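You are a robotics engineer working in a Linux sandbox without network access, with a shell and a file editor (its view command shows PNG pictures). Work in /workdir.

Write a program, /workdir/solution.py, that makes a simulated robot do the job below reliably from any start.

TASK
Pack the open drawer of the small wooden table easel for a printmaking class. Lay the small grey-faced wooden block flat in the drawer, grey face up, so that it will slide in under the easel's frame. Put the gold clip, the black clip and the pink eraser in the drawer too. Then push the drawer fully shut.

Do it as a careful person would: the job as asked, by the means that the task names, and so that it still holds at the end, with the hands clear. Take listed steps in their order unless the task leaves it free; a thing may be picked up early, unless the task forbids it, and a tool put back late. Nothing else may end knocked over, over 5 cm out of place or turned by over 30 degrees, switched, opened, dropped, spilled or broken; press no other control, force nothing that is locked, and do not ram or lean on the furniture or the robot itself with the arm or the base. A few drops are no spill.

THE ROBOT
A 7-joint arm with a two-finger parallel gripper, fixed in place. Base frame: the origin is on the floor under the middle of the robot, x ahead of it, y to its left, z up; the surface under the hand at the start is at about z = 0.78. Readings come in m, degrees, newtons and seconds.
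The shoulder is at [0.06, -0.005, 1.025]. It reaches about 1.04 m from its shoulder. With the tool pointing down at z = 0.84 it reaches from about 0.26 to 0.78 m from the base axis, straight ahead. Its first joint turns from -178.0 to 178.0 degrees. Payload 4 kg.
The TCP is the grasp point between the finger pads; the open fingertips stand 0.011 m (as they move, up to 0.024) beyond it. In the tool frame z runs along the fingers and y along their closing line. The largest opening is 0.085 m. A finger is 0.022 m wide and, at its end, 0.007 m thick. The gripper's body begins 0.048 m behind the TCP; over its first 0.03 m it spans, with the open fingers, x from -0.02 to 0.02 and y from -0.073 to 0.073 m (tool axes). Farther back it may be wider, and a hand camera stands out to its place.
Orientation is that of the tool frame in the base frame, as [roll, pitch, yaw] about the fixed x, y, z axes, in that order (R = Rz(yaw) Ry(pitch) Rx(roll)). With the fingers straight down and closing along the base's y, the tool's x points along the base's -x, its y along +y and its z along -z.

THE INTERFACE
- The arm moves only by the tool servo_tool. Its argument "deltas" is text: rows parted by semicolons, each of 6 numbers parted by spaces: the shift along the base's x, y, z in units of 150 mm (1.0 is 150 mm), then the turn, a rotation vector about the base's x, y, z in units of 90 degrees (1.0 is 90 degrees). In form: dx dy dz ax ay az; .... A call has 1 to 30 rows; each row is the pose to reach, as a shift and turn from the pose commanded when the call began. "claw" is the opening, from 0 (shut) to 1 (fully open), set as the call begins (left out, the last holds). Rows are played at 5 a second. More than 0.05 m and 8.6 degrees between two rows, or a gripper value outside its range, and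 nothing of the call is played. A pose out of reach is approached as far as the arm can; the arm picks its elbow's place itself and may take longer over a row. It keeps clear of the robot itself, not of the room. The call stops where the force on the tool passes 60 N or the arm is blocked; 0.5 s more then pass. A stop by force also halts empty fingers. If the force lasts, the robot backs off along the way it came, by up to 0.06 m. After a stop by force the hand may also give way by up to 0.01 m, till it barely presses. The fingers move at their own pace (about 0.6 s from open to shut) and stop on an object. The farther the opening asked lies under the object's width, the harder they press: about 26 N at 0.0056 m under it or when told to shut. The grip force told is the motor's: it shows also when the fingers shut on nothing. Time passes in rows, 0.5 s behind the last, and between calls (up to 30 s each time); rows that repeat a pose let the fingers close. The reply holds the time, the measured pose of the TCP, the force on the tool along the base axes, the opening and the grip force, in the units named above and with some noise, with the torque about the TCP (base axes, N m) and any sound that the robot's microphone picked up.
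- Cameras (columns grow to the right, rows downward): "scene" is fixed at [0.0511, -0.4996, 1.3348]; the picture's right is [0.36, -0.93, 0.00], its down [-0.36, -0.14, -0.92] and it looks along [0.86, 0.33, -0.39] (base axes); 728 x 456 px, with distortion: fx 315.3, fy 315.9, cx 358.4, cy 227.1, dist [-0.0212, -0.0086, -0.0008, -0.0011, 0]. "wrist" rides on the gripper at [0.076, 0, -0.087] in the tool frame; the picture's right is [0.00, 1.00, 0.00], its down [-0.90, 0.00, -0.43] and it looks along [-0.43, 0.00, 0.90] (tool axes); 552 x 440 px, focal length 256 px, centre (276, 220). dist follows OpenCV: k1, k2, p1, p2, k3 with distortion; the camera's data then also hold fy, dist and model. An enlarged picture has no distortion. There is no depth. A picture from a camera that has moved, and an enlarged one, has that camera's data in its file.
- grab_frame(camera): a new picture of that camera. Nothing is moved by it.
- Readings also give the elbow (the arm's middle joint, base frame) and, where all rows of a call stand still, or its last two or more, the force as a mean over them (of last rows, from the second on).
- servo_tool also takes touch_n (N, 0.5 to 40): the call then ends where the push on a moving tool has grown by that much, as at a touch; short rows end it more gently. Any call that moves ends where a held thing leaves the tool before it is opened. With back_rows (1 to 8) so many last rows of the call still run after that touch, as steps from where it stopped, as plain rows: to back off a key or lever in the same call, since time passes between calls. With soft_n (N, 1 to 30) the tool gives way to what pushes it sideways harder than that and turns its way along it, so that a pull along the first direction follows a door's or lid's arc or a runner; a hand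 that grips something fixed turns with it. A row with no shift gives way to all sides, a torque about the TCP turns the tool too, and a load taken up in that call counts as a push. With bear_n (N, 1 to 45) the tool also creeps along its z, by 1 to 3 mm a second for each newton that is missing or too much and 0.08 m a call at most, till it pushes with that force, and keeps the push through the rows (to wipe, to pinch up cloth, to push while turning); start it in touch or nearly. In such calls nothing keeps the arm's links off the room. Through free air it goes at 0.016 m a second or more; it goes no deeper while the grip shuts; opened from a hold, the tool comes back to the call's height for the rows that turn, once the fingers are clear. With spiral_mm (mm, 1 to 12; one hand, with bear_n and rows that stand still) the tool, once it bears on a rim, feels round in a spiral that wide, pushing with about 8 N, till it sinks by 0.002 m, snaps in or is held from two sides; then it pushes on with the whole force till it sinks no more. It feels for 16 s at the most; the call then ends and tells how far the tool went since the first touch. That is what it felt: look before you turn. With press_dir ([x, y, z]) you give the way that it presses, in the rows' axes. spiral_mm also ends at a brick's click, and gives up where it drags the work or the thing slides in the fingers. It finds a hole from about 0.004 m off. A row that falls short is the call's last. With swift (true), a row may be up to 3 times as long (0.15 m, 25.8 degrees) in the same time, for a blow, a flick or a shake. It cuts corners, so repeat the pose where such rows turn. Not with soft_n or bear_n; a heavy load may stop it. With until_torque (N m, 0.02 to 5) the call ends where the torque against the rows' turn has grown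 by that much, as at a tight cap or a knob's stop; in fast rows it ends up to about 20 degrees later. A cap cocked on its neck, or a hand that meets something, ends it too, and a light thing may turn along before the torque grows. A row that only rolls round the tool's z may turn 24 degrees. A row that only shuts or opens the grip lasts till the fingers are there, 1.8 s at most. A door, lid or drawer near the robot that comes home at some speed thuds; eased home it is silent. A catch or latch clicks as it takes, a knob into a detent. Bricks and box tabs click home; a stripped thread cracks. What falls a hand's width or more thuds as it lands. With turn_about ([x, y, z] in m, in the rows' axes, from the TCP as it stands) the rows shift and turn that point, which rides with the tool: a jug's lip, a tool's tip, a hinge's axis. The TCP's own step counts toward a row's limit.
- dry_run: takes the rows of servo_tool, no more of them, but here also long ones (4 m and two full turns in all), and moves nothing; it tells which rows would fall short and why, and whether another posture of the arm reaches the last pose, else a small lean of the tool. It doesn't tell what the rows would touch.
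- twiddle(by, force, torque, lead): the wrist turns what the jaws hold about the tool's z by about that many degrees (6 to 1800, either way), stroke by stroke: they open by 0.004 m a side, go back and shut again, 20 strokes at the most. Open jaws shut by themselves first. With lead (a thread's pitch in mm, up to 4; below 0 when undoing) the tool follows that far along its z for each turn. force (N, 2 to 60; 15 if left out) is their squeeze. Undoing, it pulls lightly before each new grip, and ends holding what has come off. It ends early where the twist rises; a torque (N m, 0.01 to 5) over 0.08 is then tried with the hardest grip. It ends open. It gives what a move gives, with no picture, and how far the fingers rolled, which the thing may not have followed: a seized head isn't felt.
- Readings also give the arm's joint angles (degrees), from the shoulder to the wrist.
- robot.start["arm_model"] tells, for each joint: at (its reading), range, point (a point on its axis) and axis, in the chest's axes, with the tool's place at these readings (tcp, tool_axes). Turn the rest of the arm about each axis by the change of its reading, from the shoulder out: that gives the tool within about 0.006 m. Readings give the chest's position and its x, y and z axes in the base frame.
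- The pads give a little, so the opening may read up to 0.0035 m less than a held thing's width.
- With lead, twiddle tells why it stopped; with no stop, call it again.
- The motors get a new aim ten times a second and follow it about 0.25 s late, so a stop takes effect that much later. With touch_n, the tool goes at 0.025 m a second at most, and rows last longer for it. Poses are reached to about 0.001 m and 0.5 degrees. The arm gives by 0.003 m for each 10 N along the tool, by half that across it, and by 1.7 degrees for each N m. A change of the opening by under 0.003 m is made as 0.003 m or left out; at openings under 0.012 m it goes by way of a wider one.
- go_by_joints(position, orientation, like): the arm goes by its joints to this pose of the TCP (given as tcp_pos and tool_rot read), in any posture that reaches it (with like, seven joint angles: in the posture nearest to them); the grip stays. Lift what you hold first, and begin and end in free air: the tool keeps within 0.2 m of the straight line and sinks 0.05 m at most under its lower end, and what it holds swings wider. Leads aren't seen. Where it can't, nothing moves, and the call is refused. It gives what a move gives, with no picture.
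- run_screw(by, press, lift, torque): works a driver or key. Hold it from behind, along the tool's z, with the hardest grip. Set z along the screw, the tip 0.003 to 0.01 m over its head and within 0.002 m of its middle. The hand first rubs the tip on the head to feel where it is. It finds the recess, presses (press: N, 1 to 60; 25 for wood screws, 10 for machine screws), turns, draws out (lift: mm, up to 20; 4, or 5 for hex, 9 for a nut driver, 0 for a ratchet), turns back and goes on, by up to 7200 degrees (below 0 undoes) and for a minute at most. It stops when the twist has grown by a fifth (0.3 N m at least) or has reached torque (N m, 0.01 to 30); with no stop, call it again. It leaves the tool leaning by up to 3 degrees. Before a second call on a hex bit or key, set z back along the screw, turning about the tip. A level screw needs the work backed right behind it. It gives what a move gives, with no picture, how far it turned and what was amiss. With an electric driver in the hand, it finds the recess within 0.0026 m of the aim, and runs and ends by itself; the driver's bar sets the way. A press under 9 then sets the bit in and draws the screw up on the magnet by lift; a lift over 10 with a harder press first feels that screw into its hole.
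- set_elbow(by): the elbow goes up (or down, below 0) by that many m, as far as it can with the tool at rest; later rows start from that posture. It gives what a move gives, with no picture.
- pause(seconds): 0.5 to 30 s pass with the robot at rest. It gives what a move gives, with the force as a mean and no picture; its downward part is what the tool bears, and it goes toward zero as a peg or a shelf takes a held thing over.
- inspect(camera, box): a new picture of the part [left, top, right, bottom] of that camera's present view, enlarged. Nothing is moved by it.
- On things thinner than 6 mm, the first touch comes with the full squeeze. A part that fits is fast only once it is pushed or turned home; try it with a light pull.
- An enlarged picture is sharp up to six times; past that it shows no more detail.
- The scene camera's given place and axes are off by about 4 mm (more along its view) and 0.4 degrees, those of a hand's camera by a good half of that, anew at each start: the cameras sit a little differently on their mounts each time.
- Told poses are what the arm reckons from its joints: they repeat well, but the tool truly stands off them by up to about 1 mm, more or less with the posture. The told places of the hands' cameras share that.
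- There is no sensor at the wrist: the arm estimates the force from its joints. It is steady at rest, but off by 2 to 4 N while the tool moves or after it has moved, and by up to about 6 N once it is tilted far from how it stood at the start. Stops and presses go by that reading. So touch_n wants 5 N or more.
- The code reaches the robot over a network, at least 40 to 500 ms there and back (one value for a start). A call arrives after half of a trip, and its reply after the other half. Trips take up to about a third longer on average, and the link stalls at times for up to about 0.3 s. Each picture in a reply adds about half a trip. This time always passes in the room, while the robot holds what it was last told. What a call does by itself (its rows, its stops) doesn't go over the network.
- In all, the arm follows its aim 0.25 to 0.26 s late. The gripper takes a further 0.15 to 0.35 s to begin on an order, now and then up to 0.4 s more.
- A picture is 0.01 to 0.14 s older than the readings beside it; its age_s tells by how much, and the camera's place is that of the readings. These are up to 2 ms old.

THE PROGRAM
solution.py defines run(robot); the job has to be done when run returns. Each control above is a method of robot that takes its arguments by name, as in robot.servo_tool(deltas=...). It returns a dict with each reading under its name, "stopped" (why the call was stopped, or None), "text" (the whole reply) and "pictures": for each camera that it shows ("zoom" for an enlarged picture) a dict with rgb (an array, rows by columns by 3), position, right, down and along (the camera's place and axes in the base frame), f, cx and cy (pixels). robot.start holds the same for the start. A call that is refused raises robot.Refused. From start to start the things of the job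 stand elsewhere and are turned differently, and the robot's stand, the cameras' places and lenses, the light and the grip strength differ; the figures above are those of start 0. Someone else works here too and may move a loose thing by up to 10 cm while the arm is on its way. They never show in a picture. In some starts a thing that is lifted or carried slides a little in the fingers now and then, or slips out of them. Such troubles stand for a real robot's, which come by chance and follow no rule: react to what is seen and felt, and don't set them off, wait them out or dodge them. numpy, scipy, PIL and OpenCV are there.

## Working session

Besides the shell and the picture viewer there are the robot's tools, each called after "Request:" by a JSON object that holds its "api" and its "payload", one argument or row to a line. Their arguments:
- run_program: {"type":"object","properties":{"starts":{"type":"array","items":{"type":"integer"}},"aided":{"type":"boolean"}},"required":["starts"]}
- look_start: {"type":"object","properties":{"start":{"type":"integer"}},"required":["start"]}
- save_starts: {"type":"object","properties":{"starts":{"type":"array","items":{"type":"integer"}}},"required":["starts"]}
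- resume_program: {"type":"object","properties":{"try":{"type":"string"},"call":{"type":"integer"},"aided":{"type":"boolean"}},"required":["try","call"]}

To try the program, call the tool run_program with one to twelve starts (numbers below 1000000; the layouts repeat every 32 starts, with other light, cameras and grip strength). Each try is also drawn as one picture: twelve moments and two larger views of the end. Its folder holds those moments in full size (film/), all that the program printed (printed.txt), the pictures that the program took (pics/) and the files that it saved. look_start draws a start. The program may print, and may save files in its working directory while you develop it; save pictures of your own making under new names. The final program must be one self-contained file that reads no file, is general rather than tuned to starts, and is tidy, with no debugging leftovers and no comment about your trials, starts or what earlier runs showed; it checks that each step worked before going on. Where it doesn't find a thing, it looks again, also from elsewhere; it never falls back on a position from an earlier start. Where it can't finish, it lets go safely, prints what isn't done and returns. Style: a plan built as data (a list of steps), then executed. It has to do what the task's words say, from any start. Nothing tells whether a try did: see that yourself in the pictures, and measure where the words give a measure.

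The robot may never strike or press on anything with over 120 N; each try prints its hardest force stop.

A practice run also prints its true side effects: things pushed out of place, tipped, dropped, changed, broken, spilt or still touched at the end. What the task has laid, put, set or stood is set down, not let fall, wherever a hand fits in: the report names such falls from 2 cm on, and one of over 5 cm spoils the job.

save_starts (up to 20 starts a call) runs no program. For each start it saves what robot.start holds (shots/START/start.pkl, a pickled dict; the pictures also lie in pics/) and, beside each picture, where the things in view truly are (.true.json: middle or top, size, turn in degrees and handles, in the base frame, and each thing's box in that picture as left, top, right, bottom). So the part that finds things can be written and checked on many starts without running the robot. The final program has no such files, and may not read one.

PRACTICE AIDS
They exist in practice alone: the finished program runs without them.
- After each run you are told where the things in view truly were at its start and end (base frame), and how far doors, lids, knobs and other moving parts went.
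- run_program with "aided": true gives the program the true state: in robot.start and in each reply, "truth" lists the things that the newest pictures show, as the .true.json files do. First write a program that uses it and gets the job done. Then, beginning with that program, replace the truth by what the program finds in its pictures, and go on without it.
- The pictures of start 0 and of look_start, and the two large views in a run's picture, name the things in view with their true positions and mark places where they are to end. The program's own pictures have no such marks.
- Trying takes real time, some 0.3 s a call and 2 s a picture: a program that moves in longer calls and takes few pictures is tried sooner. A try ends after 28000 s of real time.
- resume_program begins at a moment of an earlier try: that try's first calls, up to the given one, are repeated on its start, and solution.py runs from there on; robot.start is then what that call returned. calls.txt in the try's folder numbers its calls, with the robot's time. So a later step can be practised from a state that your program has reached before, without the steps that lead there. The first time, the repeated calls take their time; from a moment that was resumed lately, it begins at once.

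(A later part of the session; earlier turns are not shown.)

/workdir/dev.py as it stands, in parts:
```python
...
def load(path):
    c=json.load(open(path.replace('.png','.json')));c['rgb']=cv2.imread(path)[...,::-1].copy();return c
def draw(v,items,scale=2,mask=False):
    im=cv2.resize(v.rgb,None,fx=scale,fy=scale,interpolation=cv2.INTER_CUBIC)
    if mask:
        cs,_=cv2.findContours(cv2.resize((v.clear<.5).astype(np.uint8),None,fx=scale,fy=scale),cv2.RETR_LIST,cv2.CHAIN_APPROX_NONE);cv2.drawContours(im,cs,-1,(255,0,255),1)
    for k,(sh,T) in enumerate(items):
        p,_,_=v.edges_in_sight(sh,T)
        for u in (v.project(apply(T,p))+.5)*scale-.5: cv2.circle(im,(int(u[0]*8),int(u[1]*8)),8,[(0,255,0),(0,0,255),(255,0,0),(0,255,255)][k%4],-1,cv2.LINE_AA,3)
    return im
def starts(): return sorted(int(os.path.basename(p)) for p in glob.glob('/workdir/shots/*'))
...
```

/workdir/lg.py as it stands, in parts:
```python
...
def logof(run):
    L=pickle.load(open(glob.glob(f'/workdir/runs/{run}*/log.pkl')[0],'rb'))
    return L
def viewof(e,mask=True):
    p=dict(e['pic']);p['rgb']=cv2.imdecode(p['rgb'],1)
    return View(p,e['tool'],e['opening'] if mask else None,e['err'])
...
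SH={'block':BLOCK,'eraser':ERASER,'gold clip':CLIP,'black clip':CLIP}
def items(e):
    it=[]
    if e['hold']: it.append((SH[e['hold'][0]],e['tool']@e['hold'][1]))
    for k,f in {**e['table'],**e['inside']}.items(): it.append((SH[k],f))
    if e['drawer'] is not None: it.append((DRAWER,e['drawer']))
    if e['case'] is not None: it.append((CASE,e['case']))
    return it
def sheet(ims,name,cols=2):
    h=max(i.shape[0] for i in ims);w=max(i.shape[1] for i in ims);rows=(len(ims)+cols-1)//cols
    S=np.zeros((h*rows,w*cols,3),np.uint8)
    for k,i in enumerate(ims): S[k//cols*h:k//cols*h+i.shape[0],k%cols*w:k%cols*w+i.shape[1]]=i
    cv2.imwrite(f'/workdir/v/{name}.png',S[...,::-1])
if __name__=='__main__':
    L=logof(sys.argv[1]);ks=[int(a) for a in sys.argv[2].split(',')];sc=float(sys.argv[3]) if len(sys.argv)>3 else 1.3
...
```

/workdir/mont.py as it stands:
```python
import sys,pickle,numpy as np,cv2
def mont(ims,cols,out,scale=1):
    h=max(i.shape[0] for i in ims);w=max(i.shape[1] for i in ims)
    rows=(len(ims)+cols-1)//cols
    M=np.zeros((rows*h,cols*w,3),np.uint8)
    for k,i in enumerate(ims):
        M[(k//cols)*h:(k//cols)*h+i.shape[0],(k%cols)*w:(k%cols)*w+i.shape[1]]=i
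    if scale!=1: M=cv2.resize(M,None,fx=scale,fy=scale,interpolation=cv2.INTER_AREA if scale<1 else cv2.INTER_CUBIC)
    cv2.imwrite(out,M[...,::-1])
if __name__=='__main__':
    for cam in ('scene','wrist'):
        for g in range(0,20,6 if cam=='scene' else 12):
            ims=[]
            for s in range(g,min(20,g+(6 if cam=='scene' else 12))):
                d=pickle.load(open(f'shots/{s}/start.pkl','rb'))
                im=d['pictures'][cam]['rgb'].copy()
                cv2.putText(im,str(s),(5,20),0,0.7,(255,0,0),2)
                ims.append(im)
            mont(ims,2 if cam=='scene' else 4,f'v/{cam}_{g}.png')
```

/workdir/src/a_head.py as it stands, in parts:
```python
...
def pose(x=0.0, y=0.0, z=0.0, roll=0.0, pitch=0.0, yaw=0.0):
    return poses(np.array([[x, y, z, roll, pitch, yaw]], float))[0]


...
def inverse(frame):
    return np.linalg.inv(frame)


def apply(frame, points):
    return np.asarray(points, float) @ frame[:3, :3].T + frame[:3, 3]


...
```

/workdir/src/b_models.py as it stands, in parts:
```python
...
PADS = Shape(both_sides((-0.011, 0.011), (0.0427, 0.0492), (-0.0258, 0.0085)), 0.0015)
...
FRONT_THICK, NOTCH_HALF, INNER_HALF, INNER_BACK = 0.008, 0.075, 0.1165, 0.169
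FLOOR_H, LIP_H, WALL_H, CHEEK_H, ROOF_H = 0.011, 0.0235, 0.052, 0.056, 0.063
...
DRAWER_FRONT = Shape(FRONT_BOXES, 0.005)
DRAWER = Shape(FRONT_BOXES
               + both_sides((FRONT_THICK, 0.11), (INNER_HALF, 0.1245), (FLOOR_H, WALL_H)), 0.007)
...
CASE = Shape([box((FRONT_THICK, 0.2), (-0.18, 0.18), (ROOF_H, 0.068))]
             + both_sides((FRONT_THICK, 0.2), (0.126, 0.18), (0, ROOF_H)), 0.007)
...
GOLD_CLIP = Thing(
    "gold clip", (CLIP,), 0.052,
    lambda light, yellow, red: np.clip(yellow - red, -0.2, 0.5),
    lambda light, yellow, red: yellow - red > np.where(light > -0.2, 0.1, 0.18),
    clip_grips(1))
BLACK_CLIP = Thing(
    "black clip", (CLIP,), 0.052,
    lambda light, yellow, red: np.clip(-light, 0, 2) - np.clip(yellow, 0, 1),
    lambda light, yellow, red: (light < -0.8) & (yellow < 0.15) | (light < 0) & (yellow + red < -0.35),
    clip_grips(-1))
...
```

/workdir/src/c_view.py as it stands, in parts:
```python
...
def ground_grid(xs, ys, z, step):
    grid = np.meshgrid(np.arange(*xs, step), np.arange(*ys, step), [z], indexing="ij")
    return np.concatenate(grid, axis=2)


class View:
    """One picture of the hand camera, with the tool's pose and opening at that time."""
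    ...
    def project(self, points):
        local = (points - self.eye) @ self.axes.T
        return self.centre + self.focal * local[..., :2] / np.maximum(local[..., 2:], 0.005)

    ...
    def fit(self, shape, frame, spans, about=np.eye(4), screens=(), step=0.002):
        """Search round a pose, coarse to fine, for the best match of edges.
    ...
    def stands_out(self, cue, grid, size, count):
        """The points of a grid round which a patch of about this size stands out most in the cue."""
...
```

```bash
cd /workdir; ls runs; tail -22 runs/010_start1/log.txt | cut -c1-220; for s in 0 1 2; do echo == $s; grep -E "NOT|REFUSED|measure_hold \(" runs/010_start$s/log.txt | cut -c1-210; done
```

```text
003_start0
004_start0
007_start0
008_start0
009_start0
009_start1
010_start0
010_start1
010_start2
  find black clip ('(0.7930 -0.0342 0.7910 y3.6 s0.0)', 0.28, array([0.83, 1.  ])) ([0.794, -0.037, 0.796], 90.0, 0)
  find eraser ('(0.7397 0.0357 0.7910 y89.4 s0.0)', 0.44, array([0.78, 0.98])) ([0.741, 0.035, 0.797], -91.0, 0)
   mv t=291 (0.7367 0.0348 0.9500 ) err 0.2mm 0.1d w=0.0559 F=[1.0, -0.5, -0.8] q=[-16, 52, -50, 59, -136, -69, -27] 
   mv t=293 (0.5162 0.0360 0.9500 ) err 0.4mm 0.0d w=0.0559 F=[1.4, -0.4, -0.6] q=[-36, 28, -59, 107, -142, -49, -40] 
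  withdraw 0.11300141537651942
Done: check that everything is in the drawer
   mv t=295 (0.5162 0.0368 0.9000 ) err 0.4mm 0.3d w=0.0559 F=[0.3, -1.1, -0.1] q=[-33, 28, -53, 122, -115, -30, -67] 
   mv t=298 (0.5162 0.0368 0.9000 ) err 0.2mm 0.3d w=0.0000 F=[0.4, -0.8, -0.7] q=[-33, 28, -53, 122, -115, -30, -68] 
   mv t=300 (0.6441 0.0360 0.8475 ) err 0.4mm 0.3d w=0.0000 F=[0.2, -0.2, -0.3] q=[-22, 44, -40, 118, -51, -34, -122] 
   mv t=303 (0.6776 0.0358 0.8103 ) err 0.7mm 0.2d w=0.0000 F=[1.4, -2.1, 0.3] q=[-20, 52, -38, 113, -48, -35, -121] 
   mv t=308 (0.7996 0.0351 0.8103 ) err 2.3mm 0.2d w=0.0000 F=[-3.4, 0.8, -0.4] q=[-10, 56, -25, 88, -76, -19, -95] 
   mv t=311 (0.8116 0.0351 0.8103 ) err 10.2mm 0.3d w=0.0000 F=[-0.1, -2.1, -2.0] q=[-10, 56, -24, 87, -78, -18, -92] NOT stopped in row 11: the force on the tool changed by as much as was asked; the commanded pose now l
   mv t=312 (0.7714 0.0364 0.8100 ) err 1.5mm 0.0d w=0.0000 F=[-0.2, -1.5, -0.1] q=[-12, 54, -28, 93, -67, -21, -103] 
   mv t=314 (0.7114 0.0367 0.8900 ) err 1.2mm 0.2d w=0.0000 F=[0.4, -1.1, 1.4] q=[-14, 40, -27, 104, -77, -19, -99] 
  push 0.004165642523271118
   mv t=317 (0.7114 0.0367 0.8900 ) err 1.2mm 0.1d w=0.0853 F=[0.5, -1.1, 1.3] q=[-14, 40, -27, 104, -77, -19, -99] 
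   mv t=319 (0.7592 0.0345 0.9000 ) err 1.0mm 0.2d w=0.0853 F=[-0.3, 0.2, -1.5] q=[-14, 56, -43, 58, -138, -64, -25] 
  look 31 shut
   mv t=320 (0.7592 0.0345 0.9000 ) err 1.2mm 0.3d w=0.0853 F=[-0.8, 0.2, -1.3] q=[-14, 56, -43, 58, -138, -64, -26] 
   mv t=322 (0.6280 0.0353 0.9200 ) err 1.5mm 0.4d w=0.0853 F=[1.8, -0.9, -0.9] q=[-23, 40, -46, 89, -139, -52, -36] 
  withdraw 0.0011656425232711154
Done: push the drawer shut
== 0
   REFUSED (0.4800 0.0000 1.0800 y180.0 s170.0) [ 63.  23.  90.  94. 152. -77.  30.] it found no way there; nothing moved
  measure_hold ('(0.5339 -0.0131 0.8188 y-180.0 s0.2)', 'slope', 0.4, array([-0.012 ,  0.    ,  0.0296]), ([0.531, -0.013, 0.829], 0.0, 0))
  measure_hold ('(0.8115 -0.0137 0.8140 y-180.0 s0.2)', 'slope', 0.4, array([-0.012 ,  0.0003,  0.0293]), ([0.81, -0.014, 0.824], 0.0, 0))
  measure_hold ('(0.5013 -0.0142 0.8210 y179.7 s0.5)', 'slope', 0.6, array([0.0166, 0.0001, 0.0256]), ([0.502, -0.014, 0.825], -90.0, 0))
  measure_hold ('(0.7684 0.0574 0.8175 y-180.0 s1.8)', 'slope', 1.2, array([0.0159, 0.0001, 0.0266]), ([0.768, 0.057, 0.822], -90.0, 1))
   mv t=177 (0.5061 -0.0142 0.8510) err 0.3mm 42.9d w=0.0000 F=[-0.6, -1.4, 1.8] q=[44, 53, 58, 92, 158, -66, -99] NOT stopped in row 5: the held thing left the tool; the commanded pose is now the measured one
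  measure_hold ('(0.5291 -0.0141 0.8214 y0.0 s2.3)', 'slope', 2.6, array([-0.0081, -0.    ,  0.0363]), ([0.526, -0.014, 0.824], 90.0, 0))
  measure_hold ('(0.7936 -0.0858 0.8213 y0.3 s2.3)', 'slope', 5.0, array([-0.008 ,  0.0002,  0.0355]), ([0.792, -0.086, 0.824], 90.0, 3))
   mv t=238 (0.7731 -0.0861 0.8195) err 4.5mm 0.5d w=0.0239 F=[0.8, 0.0, 2.7] q=[15, 61, 52, 71, 115, -52, 47] NOT stopped in row 12: the force on the tool changed by as much as was asked; the commanded pose no
  measure_hold ('(0.5166 -0.0147 0.8203 y90.0 s2.3)', 'slope', 2.6, array([ 0.0023, -0.0005,  0.0281]), ([0.516, -0.014, 0.827], -90.0, 0))
  measure_hold ('(0.7464 -0.0134 0.8193 y90.1 s1.9)', 'slope', 4.5, array([0.0013, 0.0003, 0.0295]), ([0.744, -0.014, 0.827], -90.0, 3))
   mv t=329 (0.8112 -0.0138 0.8103) err 9.8mm 0.2d w=0.0000 F=[0.1, -0.4, -0.4] q=[17, 56, 32, 88, 77, -21, 88] NOT stopped in row 10: the force on the tool changed by as much as was asked; the commanded pose n
== 1
  measure_hold ('(0.5337 0.0366 0.8182 y-0.3 s0.2)', 'slope', 0.2, array([-0.0117,  0.    ,  0.03  ]), ([0.53, 0.037, 0.829], 0.0, 0))
  measure_hold ('(0.8094 0.0349 0.8140 y-0.4 s0.5)', 'slope', 0.4, array([-0.0105,  0.0003,  0.0289]), ([0.808, 0.035, 0.824], 0.0, 0))
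  measure_hold ('(0.5023 0.0364 0.8188 y179.6 s1.9)', 'slope', 1.7, array([0.0175, 0.0003, 0.0279]), ([0.499, 0.036, 0.824], -90.0, 0))
  measure_hold ('(0.7680 0.1049 0.8185 y179.6 s1.1)', 'slope', 2.9, array([0.0181, 0.0003, 0.0271]), ([0.766, 0.105, 0.823], -90.0, 2))
  measure_hold ('(0.5298 0.0367 0.8204 y-0.3 s2.2)', 'slope', 2.3, array([-0.0086,  0.0003,  0.0372]), ([0.527, 0.036, 0.823], 90.0, 0))
  measure_hold ('(0.7947 -0.0376 0.8211 y-0.2 s2.6)', 'slope', 4.7, array([-0.0085,  0.    ,  0.0361]), ([0.793, -0.037, 0.823], 90.0, 3))
   mv t=219 (0.7727 -0.0372 0.8200) err 4.5mm 0.7d w=0.0239 F=[-0.8, -0.2, 4.2] q=[-27, 64, -55, 71, -114, -50, -36] NOT
   mv t=224 (0.7737 -0.0370 0.8544) err 4.4mm 0.7d w=0.0299 F=[0.1, -0.8, -1.0] q=[-28, 63, -57, 69, -116, -53, -33] NOT
  measure_hold ('(0.5178 0.0356 0.8192 y-90.5 s2.3)', 'slope', 2.4, array([ 0.0029, -0.001 ,  0.0297]), ([0.515, 0.037, 0.826], -91.0, 0))
  measure_hold ('(0.7451 0.0344 0.8195 y-90.4 s2.5)', 'slope', 5.0, array([ 0.0022, -0.0005,  0.0311]), ([0.741, 0.035, 0.828], -91.0, 3))
   mv t=311 (0.8116 0.0351 0.8103 ) err 10.2mm 0.3d w=0.0000 F=[-0.1, -2.1, -2.0] q=[-10, 56, -24, 87, -78, -18, -92] NOT stopped in row 11: the force on the tool changed by as much as was asked; the commanded 
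== 2
  measure_hold ('(0.5362 0.0361 0.8192 y179.8 s0.7)', 'slope', 0.6, array([-0.0143, -0.    ,  0.0302]), ([0.534, 0.036, 0.829], 0.0, 0))
   mv t=74 (0.7637 0.0347 0.8345 ) err 118.7mm 0.3d w=0.0641 F=[-0.5, 0.0, 1.3] q=[-27, 51, -53, 103, -100, -40, -69] NOT stopped in row 6: the held thing left the tool; the commanded pose is now the measured o
  measure_hold ('(0.5353 0.0363 0.8184 y-0.4 s1.6)', 'slope', 1.6, array([-0.0135, -0.    ,  0.0306]), ([0.533, 0.036, 0.829], 0.0, 2))
  measure_hold ('(0.8130 0.0345 0.8131 y-0.4 s0.6)', 'slope', 2.1, array([-0.013 ,  0.0002,  0.0305]), ([0.811, 0.034, 0.823], 0.0, 0))
   mv t=142 (0.3695 0.3923 0.8509 ) err 0.4mm 0.1d w=0.0000 F=[-1.5, 0.0, -0.3] q=[8, 41, -48, 111, -148, -22, 18] NOT stopped in row 6: the held thing left the tool; the commanded pose is now the measured one
  measure_hold ('(0.5032 0.0363 0.8195 y179.7 s2.2)', 'slope', 2.3, array([0.0166, 0.0002, 0.0268]), ([0.501, 0.036, 0.824], -90.0, 0))
  measure_hold ('(0.7684 0.1054 0.8178 y179.7 s0.7)', 'slope', 1.7, array([0.018 , 0.0002, 0.0264]), ([0.767, 0.105, 0.823], -90.0, 2))
  measure_hold ('(0.5311 0.0361 0.8204 y-0.1 s2.3)', 'slope', 2.5, array([-0.0094,  0.0003,  0.0372]), ([0.528, 0.036, 0.823], 90.0, 0))
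  measure_hold ('(0.7961 -0.0368 0.8215 y-0.2 s2.2)', 'slope', 4.9, array([-0.0093,  0.    ,  0.0361]), ([0.794, -0.037, 0.824], 90.0, 3))
   mv t=243 (0.7737 -0.0370 0.8198) err 4.4mm 0.4d w=0.0241 F=[-1.2, 0.1, 6.3] q=[-27, 65, -56, 70, -114, -51, -35] NOT
   mv t=248 (0.7744 -0.0369 0.8542) err 4.4mm 0.4d w=0.0299 F=[-2.2, 0.5, 0.1] q=[-27, 63, -57, 68, -116, -54, -33] NOT
  measure_hold ('(0.5180 0.0349 0.8195 y89.5 s2.2)', 'slope', 2.4, array([ 0.0019, -0.0005,  0.0289]), ([0.517, 0.035, 0.826], -90.0, 0))
  measure_hold ('(0.7480 0.0346 0.8200 y89.7 s2.7)', 'slope', 5.0, array([ 0.0011, -0.0005,  0.0301]), ([0.745, 0.035, 0.827], -90.0, 2))
   mv t=319 (0.8108 0.0346 0.8103 ) err 9.7mm 0.2d w=0.0000 F=[-1.9, -1.5, 1.8] q=[-10, 55, -24, 87, -77, -18, -93] NOT heard: thud stopped in row 11: the force on the tool changed by as much as was asked; the 
```

View /workdir/runs/010_start2/film.png

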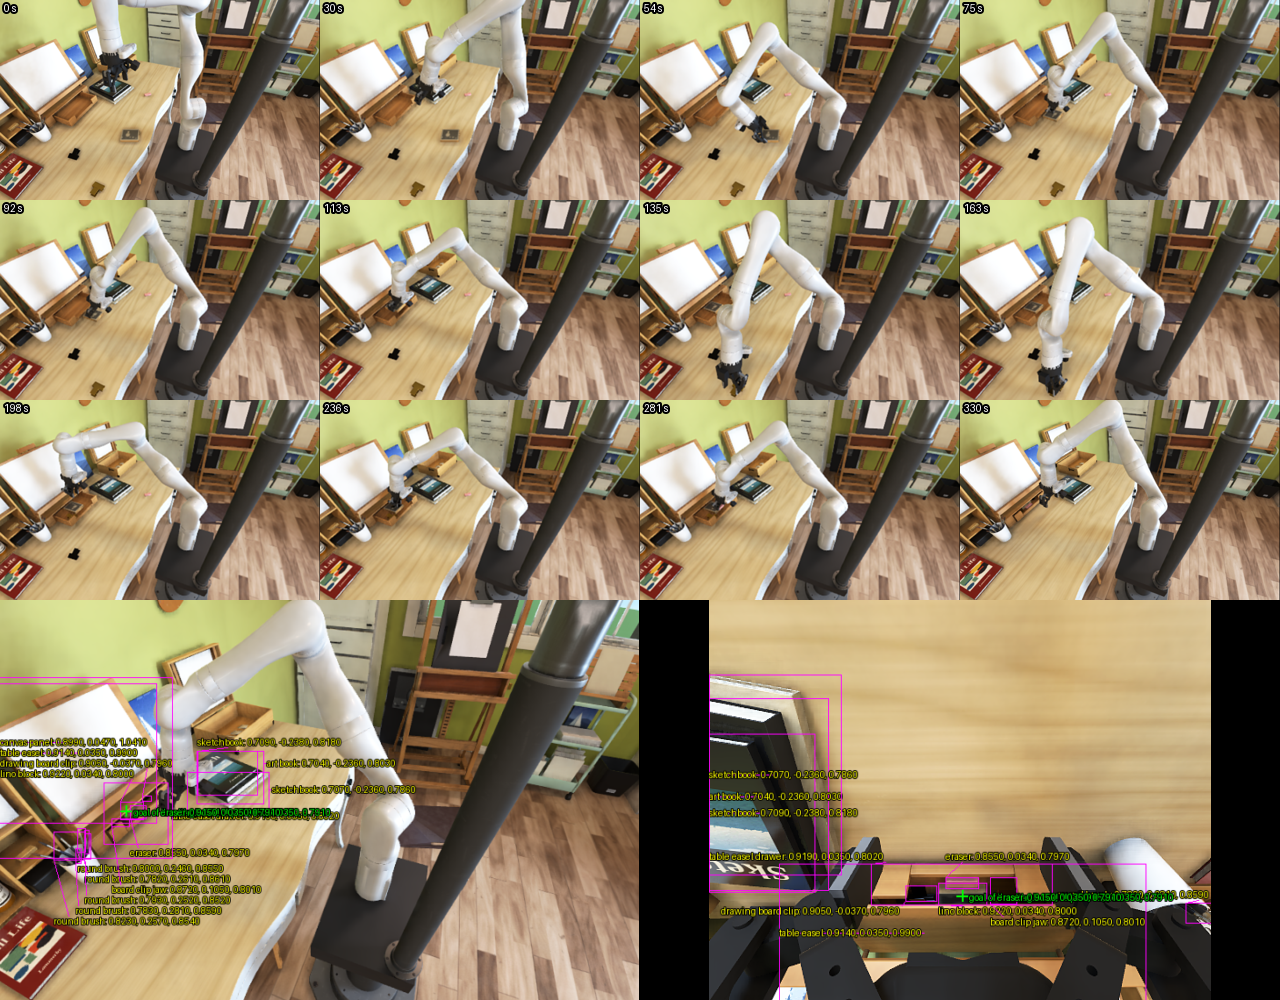

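```bash
cd /workdir && grep -h "changed by as much" runs/010_start2/log.txt | cut -c130-500; grep -B3 -A4 "mv t=243" runs/010_start2/log.txt | cut -c1-150; cat >> lg.py <<'E'
def true_frame(name,o):
    if o is None or o['tilt']>1: return None
    h={'block':.0092,'eraser':.006}.get(name,.005);z=o['centre'][2]-h
    for lv in (.78,.791):
        if abs(z-lv)<.002: return pose(*o['centre'][:2],lv,yaw=o['yaw']-(90 if 'clip' in name else 0))
E
python3 - <<'E'
s=open('/workdir/lg.py').read()
i=s.index("if __name__");j=s.index("def true_frame")
open('/workdir/lg.py','w').write(s[:i]+s[j:]+s[i:j])
E
cat > ba.py <<'E'
from lg import *
from scipy.optimize import least_squares
for run in sys.argv[1:]:
    L=logof(run);obs=[]
    for k,e in enumerate(L):
        if e['who'] in('calibrate','measure_hold','shut'): continue
        e=dict(e);e['err']=np.zeros(3);v=viewof(e)
        for n,o in e['fresh'].items():
            t=true_frame(n,o)
            if t is None or t[2,3]>.785 or np.linalg.norm(v.eye-t[:3,3])>.45: continue
            f,s,sh=v.fit(SH[n],t,(.006,.006,0,0,0,3))
            if sh>.95 and s>.3: obs.append((e['tool'],v.eye,f[:3,3]+[0,0,.012],t[:3,3]+[0,0,.012],n))
    def res(p):
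        r=[]
        for tool,eye,f,t,n in obs:
            R=tool[:3,:3];d=R@Rotation.from_rotvec(p[3:6]).apply(R.T@(f-eye));e2=eye+R@p[:3]
            q=e2+d*(t[2]-e2[2])/d[2];r+=list((q-t)[:2]/(0.0007+.003*np.linalg.norm(f-eye)))
        return np.r_[r,p[3:6]/.005]
    s=least_squares(res,np.zeros(6),loss='soft_l1')
    print(run,len(obs),'mount mm',s.x[:3]*1000,'rot',np.degrees(s.x[3:]),'pads',L[1]['err']*1000,'rms',np.sqrt(np.mean(s.fun**2)).round(2),np.sqrt(np.mean(res(np.r_[L[1]['err'],0,0,0])**2)).round(2))
E
python3 ba.py 010_start0 010_start1 010_start2
```

```text
ud stopped in row 11: the force on the tool changed by as much as was asked; the commanded pose now lies on the row's line, as far along as the tool got
   mv t=240 (0.7737 -0.0370 0.8513) err 0.3mm 0.2d w=0.0241 F=[0.9, -0.9, 0.4] q=[-27, 63, -58, 68, -116, -55, -33] 
  look 24 measure_hold
  measure_hold ('(0.7961 -0.0368 0.8215 y-0.2 s2.2)', 'slope', 4.9, array([-0.0093,  0.    ,  0.0361]), ([0.794, -0.037, 0.824], 90.0, 3))
   mv t=243 (0.7737 -0.0370 0.8198) err 4.4mm 0.4d w=0.0241 F=[-1.2, 0.1, 6.3] q=[-27, 65, -56, 70, -114, -51, -35] NOT
   mv t=244 (0.7744 -0.0369 0.8242) err 0.1mm 0.0d w=0.0241 F=[-1.2, -0.3, 6.4] q=[-27, 65, -56, 70, -114, -51, -35] 
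   mv t=246 (0.7744 -0.0369 0.8242) err 0.0mm 0.0d w=0.0299 F=[-1.3, 0.5, 3.0] q=[-27, 65, -56, 70, -114, -51, -35] 
   mv t=248 (0.7744 -0.0369 0.8542) err 4.4mm 0.4d w=0.0299 F=[-2.2, 0.5, 0.1] q=[-27, 63, -57, 68, -116, -54, -33] NOT
   mv t=250 (0.7372 0.0351 0.9500 ) err 0.5mm 0.1d w=0.0299 F=[-1.4, 0.2, -0.9] q=[-19, 56, -61, 59, -126, -73, -31] 
010_start0 18 mount mm [-0.1903 -0.1816  1.5742] rot [ 0.3561 -0.3076 -0.0102] pads [-2.25 -1.25  0.25] rms 0.73 1.19
010_start1 17 mount mm [ 1.9589 -0.0561  1.4128] rot [ 0.2406 -0.2669 -0.0916] pads [-0.25 -1.5   0.  ] rms 0.67 1.36
010_start2 17 mount mm [ 2.9606 -0.1526 -2.4164] rot [ 0.2128 -0.0988 -0.0138] pads [ 1.5  -2.   -2.25] rms 0.69 1.15
```

```bash
cd /workdir && cat > t8.py <<'E'
from dev import *
R=[]
for s in starts():
    st=pickle.load(open(f'shots/{s}/start.pkl','rb'));T=pose(*st['tcp_pos'],*st['tool_rot']);p=st['pictures']['wrist']
    v=View(p,T,None);f,sc,_=v.fit(PADS,T,(0.006,0.006,0.008,0,0,0));R.append(np.r_[s,-(inverse(T)@f)[:3,3]*1000,sc,p['f'],p['cx'],p['cy'],st['gripper_width']])
R=np.array(R);print(R[:4]);print(R.mean(0),R.std(0),R.min(0),R.max(0),sep='\n')
E
python3 t8.py
```

```text
[[  0.      -2.25    -1.25     0.25     0.4676 256.1    276.     220.       0.0853]
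 [  1.       0.5     -1.5     -0.25     0.4398 256.1    276.     220.       0.0853]
 [  2.       2.25    -2.      -2.75     0.4583 256.1    276.     220.       0.0853]
 [  3.       3.       0.25    -1.25     0.4422 256.1    276.     220.       0.0851]]
[ 45.8667   0.0333  -0.075   -0.2      0.4478 256.1    276.     220.       0.0852]
[33.4228  1.8169  1.5714  2.5928  0.0324  0.      0.      0.      0.0001]
[  0.      -4.      -4.      -5.75     0.3776 256.1    276.     220.       0.085 ]
[114.       4.       3.75     7.5      0.5232 256.1    276.     220.       0.0853]
```

```bash
cd /workdir && grep -B2 FALLBACK runs/010_start1/log.txt | grep -E "look|FALL" | cut -c1-170; cat > t9.py <<'E'
from lg import *
L=logof('010_start1')
ks=[int(l.split()[1]) for l in os.popen('grep -B3 FALLBACK runs/010_start1/log.txt | grep look').read().strip().split('\n')]
ims=[]
for k,th in zip(ks,(BLACK_CLIP,GOLD_CLIP)):
    e=L[k];v=viewof(e);t=true_frame(th.name,e['fresh'][th.name])
    if th is BLACK_CLIP: g=ground_grid(t[0,3]+np.array([-.14,.14]),t[1,3]+np.array([-.14,.14]),.792,.003)
    else: g=apply(e['drawer'], ground_grid((0, INNER_BACK), (-INNER_HALF, INNER_HALF), FLOOR_H+.012, 0.003))
    P=v.stands_out(th.cue,g,th.size,4);print(t[:3,3],P)
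    im=v.rgb.copy()
    for u in v.project(P): cv2.circle(im,tuple(u.astype(int).tolist()),4,(255,0,0),1)
    c=th.cue(*np.moveaxis(v.colours,2,0));c=np.uint8(255*(c-c.min())/(c.max()-c.min()))
    ims+=[im,np.dstack([c]*3)]
sheet(ims,'s',2)
E
python3 t9.py
```

```text
  look 20 spot_on_table
  FALLBACK black clip (0.3902 0.2234 0.7800 y165.8 s0.0) 0.43 [0.95 0.9 ] instead of (0.2321 0.1883 0.7800 y-7.2 s0.0)
  FALLBACK gold clip (0.7660 0.1065 0.7910 y178.4 s0.0) 0.41 [0.95 0.79] instead of None
[0.393 0.221 0.78 ] [[0.4   0.225 0.792]
 [0.253 0.081 0.792]
 [0.253 0.201 0.792]
 [0.253 0.132 0.792]]
[0.766 0.105 0.791] [[ 0.7561  0.1071  0.803 ]
 [ 0.7167  0.0384  0.803 ]
 [ 0.791  -0.0821  0.803 ]]
```

View /workdir/v/s.png

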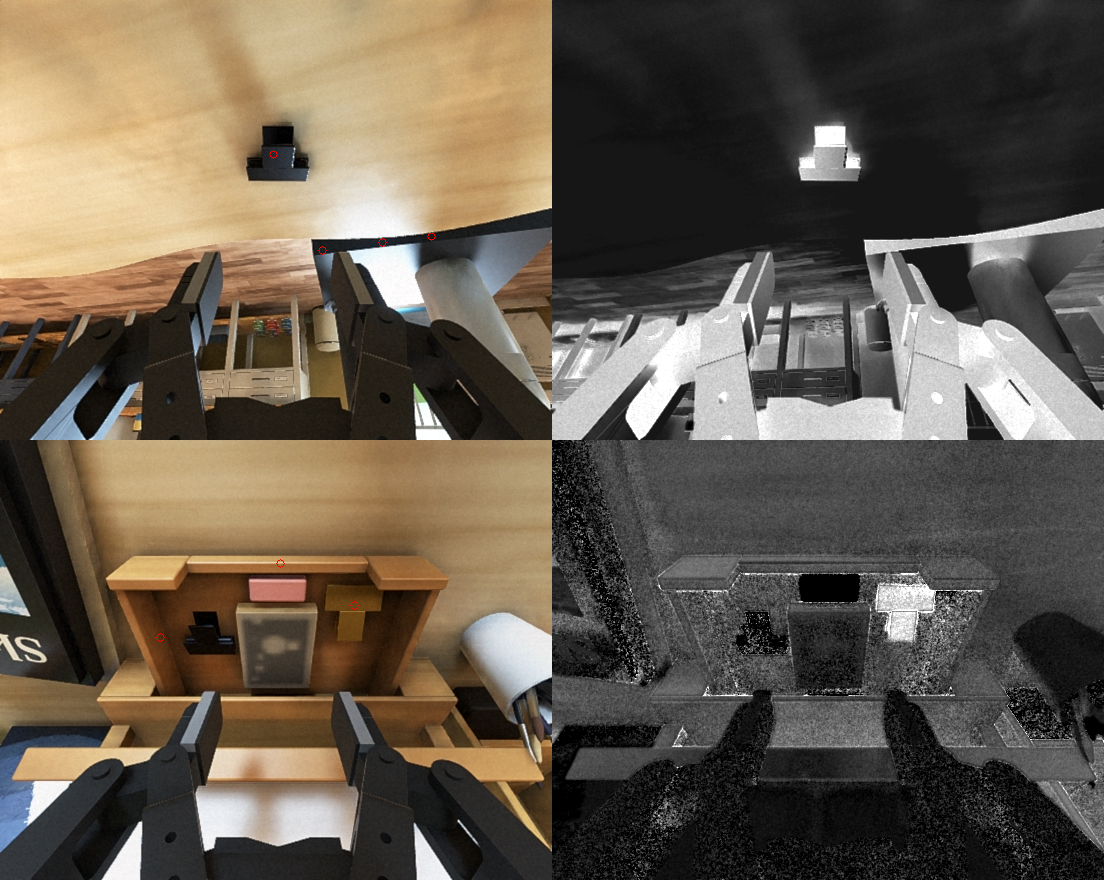

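```bash
cd /workdir && cat > t9.py <<'E'
from lg import *
ims=[]
for r,y in (('010_start0',-.015),('010_start1',.035),('010_start2',.035)):
    L=logof(r);e=L[-1];v=viewof(e);T=pose(.8268,y,.78)
    d,s,_=v.fit(DRAWER_FRONT,T,(.01,.003,0,0,0,0));c,s2,_=v.fit(CASE,T,(.01,.003,0,0,0,0),screens=[(DRAWER_FRONT,d)])
    print(r,d[:2,3]-T[:2,3],round(s,2),c[:2,3]-T[:2,3],round(s2,2))
    for k,e2 in enumerate(L):
        if e2['who']=='view_drawer':
            v2=viewof(e2);D=T@pose(x=-.11);d2,s,_=v2.fit(DRAWER,D,(.01,.003,0,0,0,0));c2,s2,_=v2.fit(CASE,T,(.01,.003,0,0,0,0),screens=[(DRAWER,d2)])
            print('   ',k,d2[:2,3]-D[:2,3],round(s,2),c2[:2,3]-T[:2,3],round(s2,2))
    if r[-1]=='0': ims+=[draw(v,[],2.5)[200:800],draw(v,[(DRAWER_FRONT,d),(CASE,c)],2.5)[200:800]]
sheet(ims,'s',1)
E
python3 t9.py
```

```text
010_start0 [0.    0.001] 0.6 [0.0012 0.0017] 0.43
    3 [-0.0005  0.001 ] 0.5 [0.0018 0.0015] 0.51
    8 [-0.0008  0.0008] 0.48 [0.0015 0.0018] 0.45
    13 [-0.0005  0.001 ] 0.48 [0.0018 0.002 ] 0.44
    21 [-0.001  0.001] 0.48 [0.001  0.0023] 0.46
    26 [-0.0008  0.001 ] 0.48 [0.002 0.002] 0.45
    27 [-0.0005  0.0013] 0.48 [0.0022 0.0015] 0.43
010_start1 [ 0.0012 -0.0015] 0.55 [ 0.0022 -0.0008] 0.44
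    7 [-0.0002 -0.0005] 0.46 [ 0.0018 -0.001 ] 0.47
    12 [ 0.     -0.0005] 0.44 [ 0.0018 -0.0005] 0.35
    19 [-0.0002 -0.0003] 0.47 [ 0.002  -0.0005] 0.46
    24 [-0.0005 -0.0005] 0.47 [ 0.0018 -0.0005] 0.47
    29 [ 0.0002 -0.0003] 0.46 [0.0025 0.    ] 0.41
    30 [-0.0005  0.0005] 0.47 [ 0.0012 -0.0003] 0.41
010_start2 [0. 0.] 0.57 [0.0012 0.0003] 0.43
    3 [ 0.     -0.0005] 0.5 [0.0018 0.0005] 0.5
    12 [ 0.0002 -0.0003] 0.46 [0.0022 0.0005] 0.41
    20 [0.0002 0.    ] 0.47 [ 0.002  -0.0003] 0.46
    25 [ 0.0002 -0.0003] 0.48 [0.0015 0.    ] 0.44
    30 [0.0002 0.    ] 0.49 [0.002  0.0008] 0.44
    31 [ 0.     -0.0003] 0.48 [ 0.0018 -0.0003] 0.43
```

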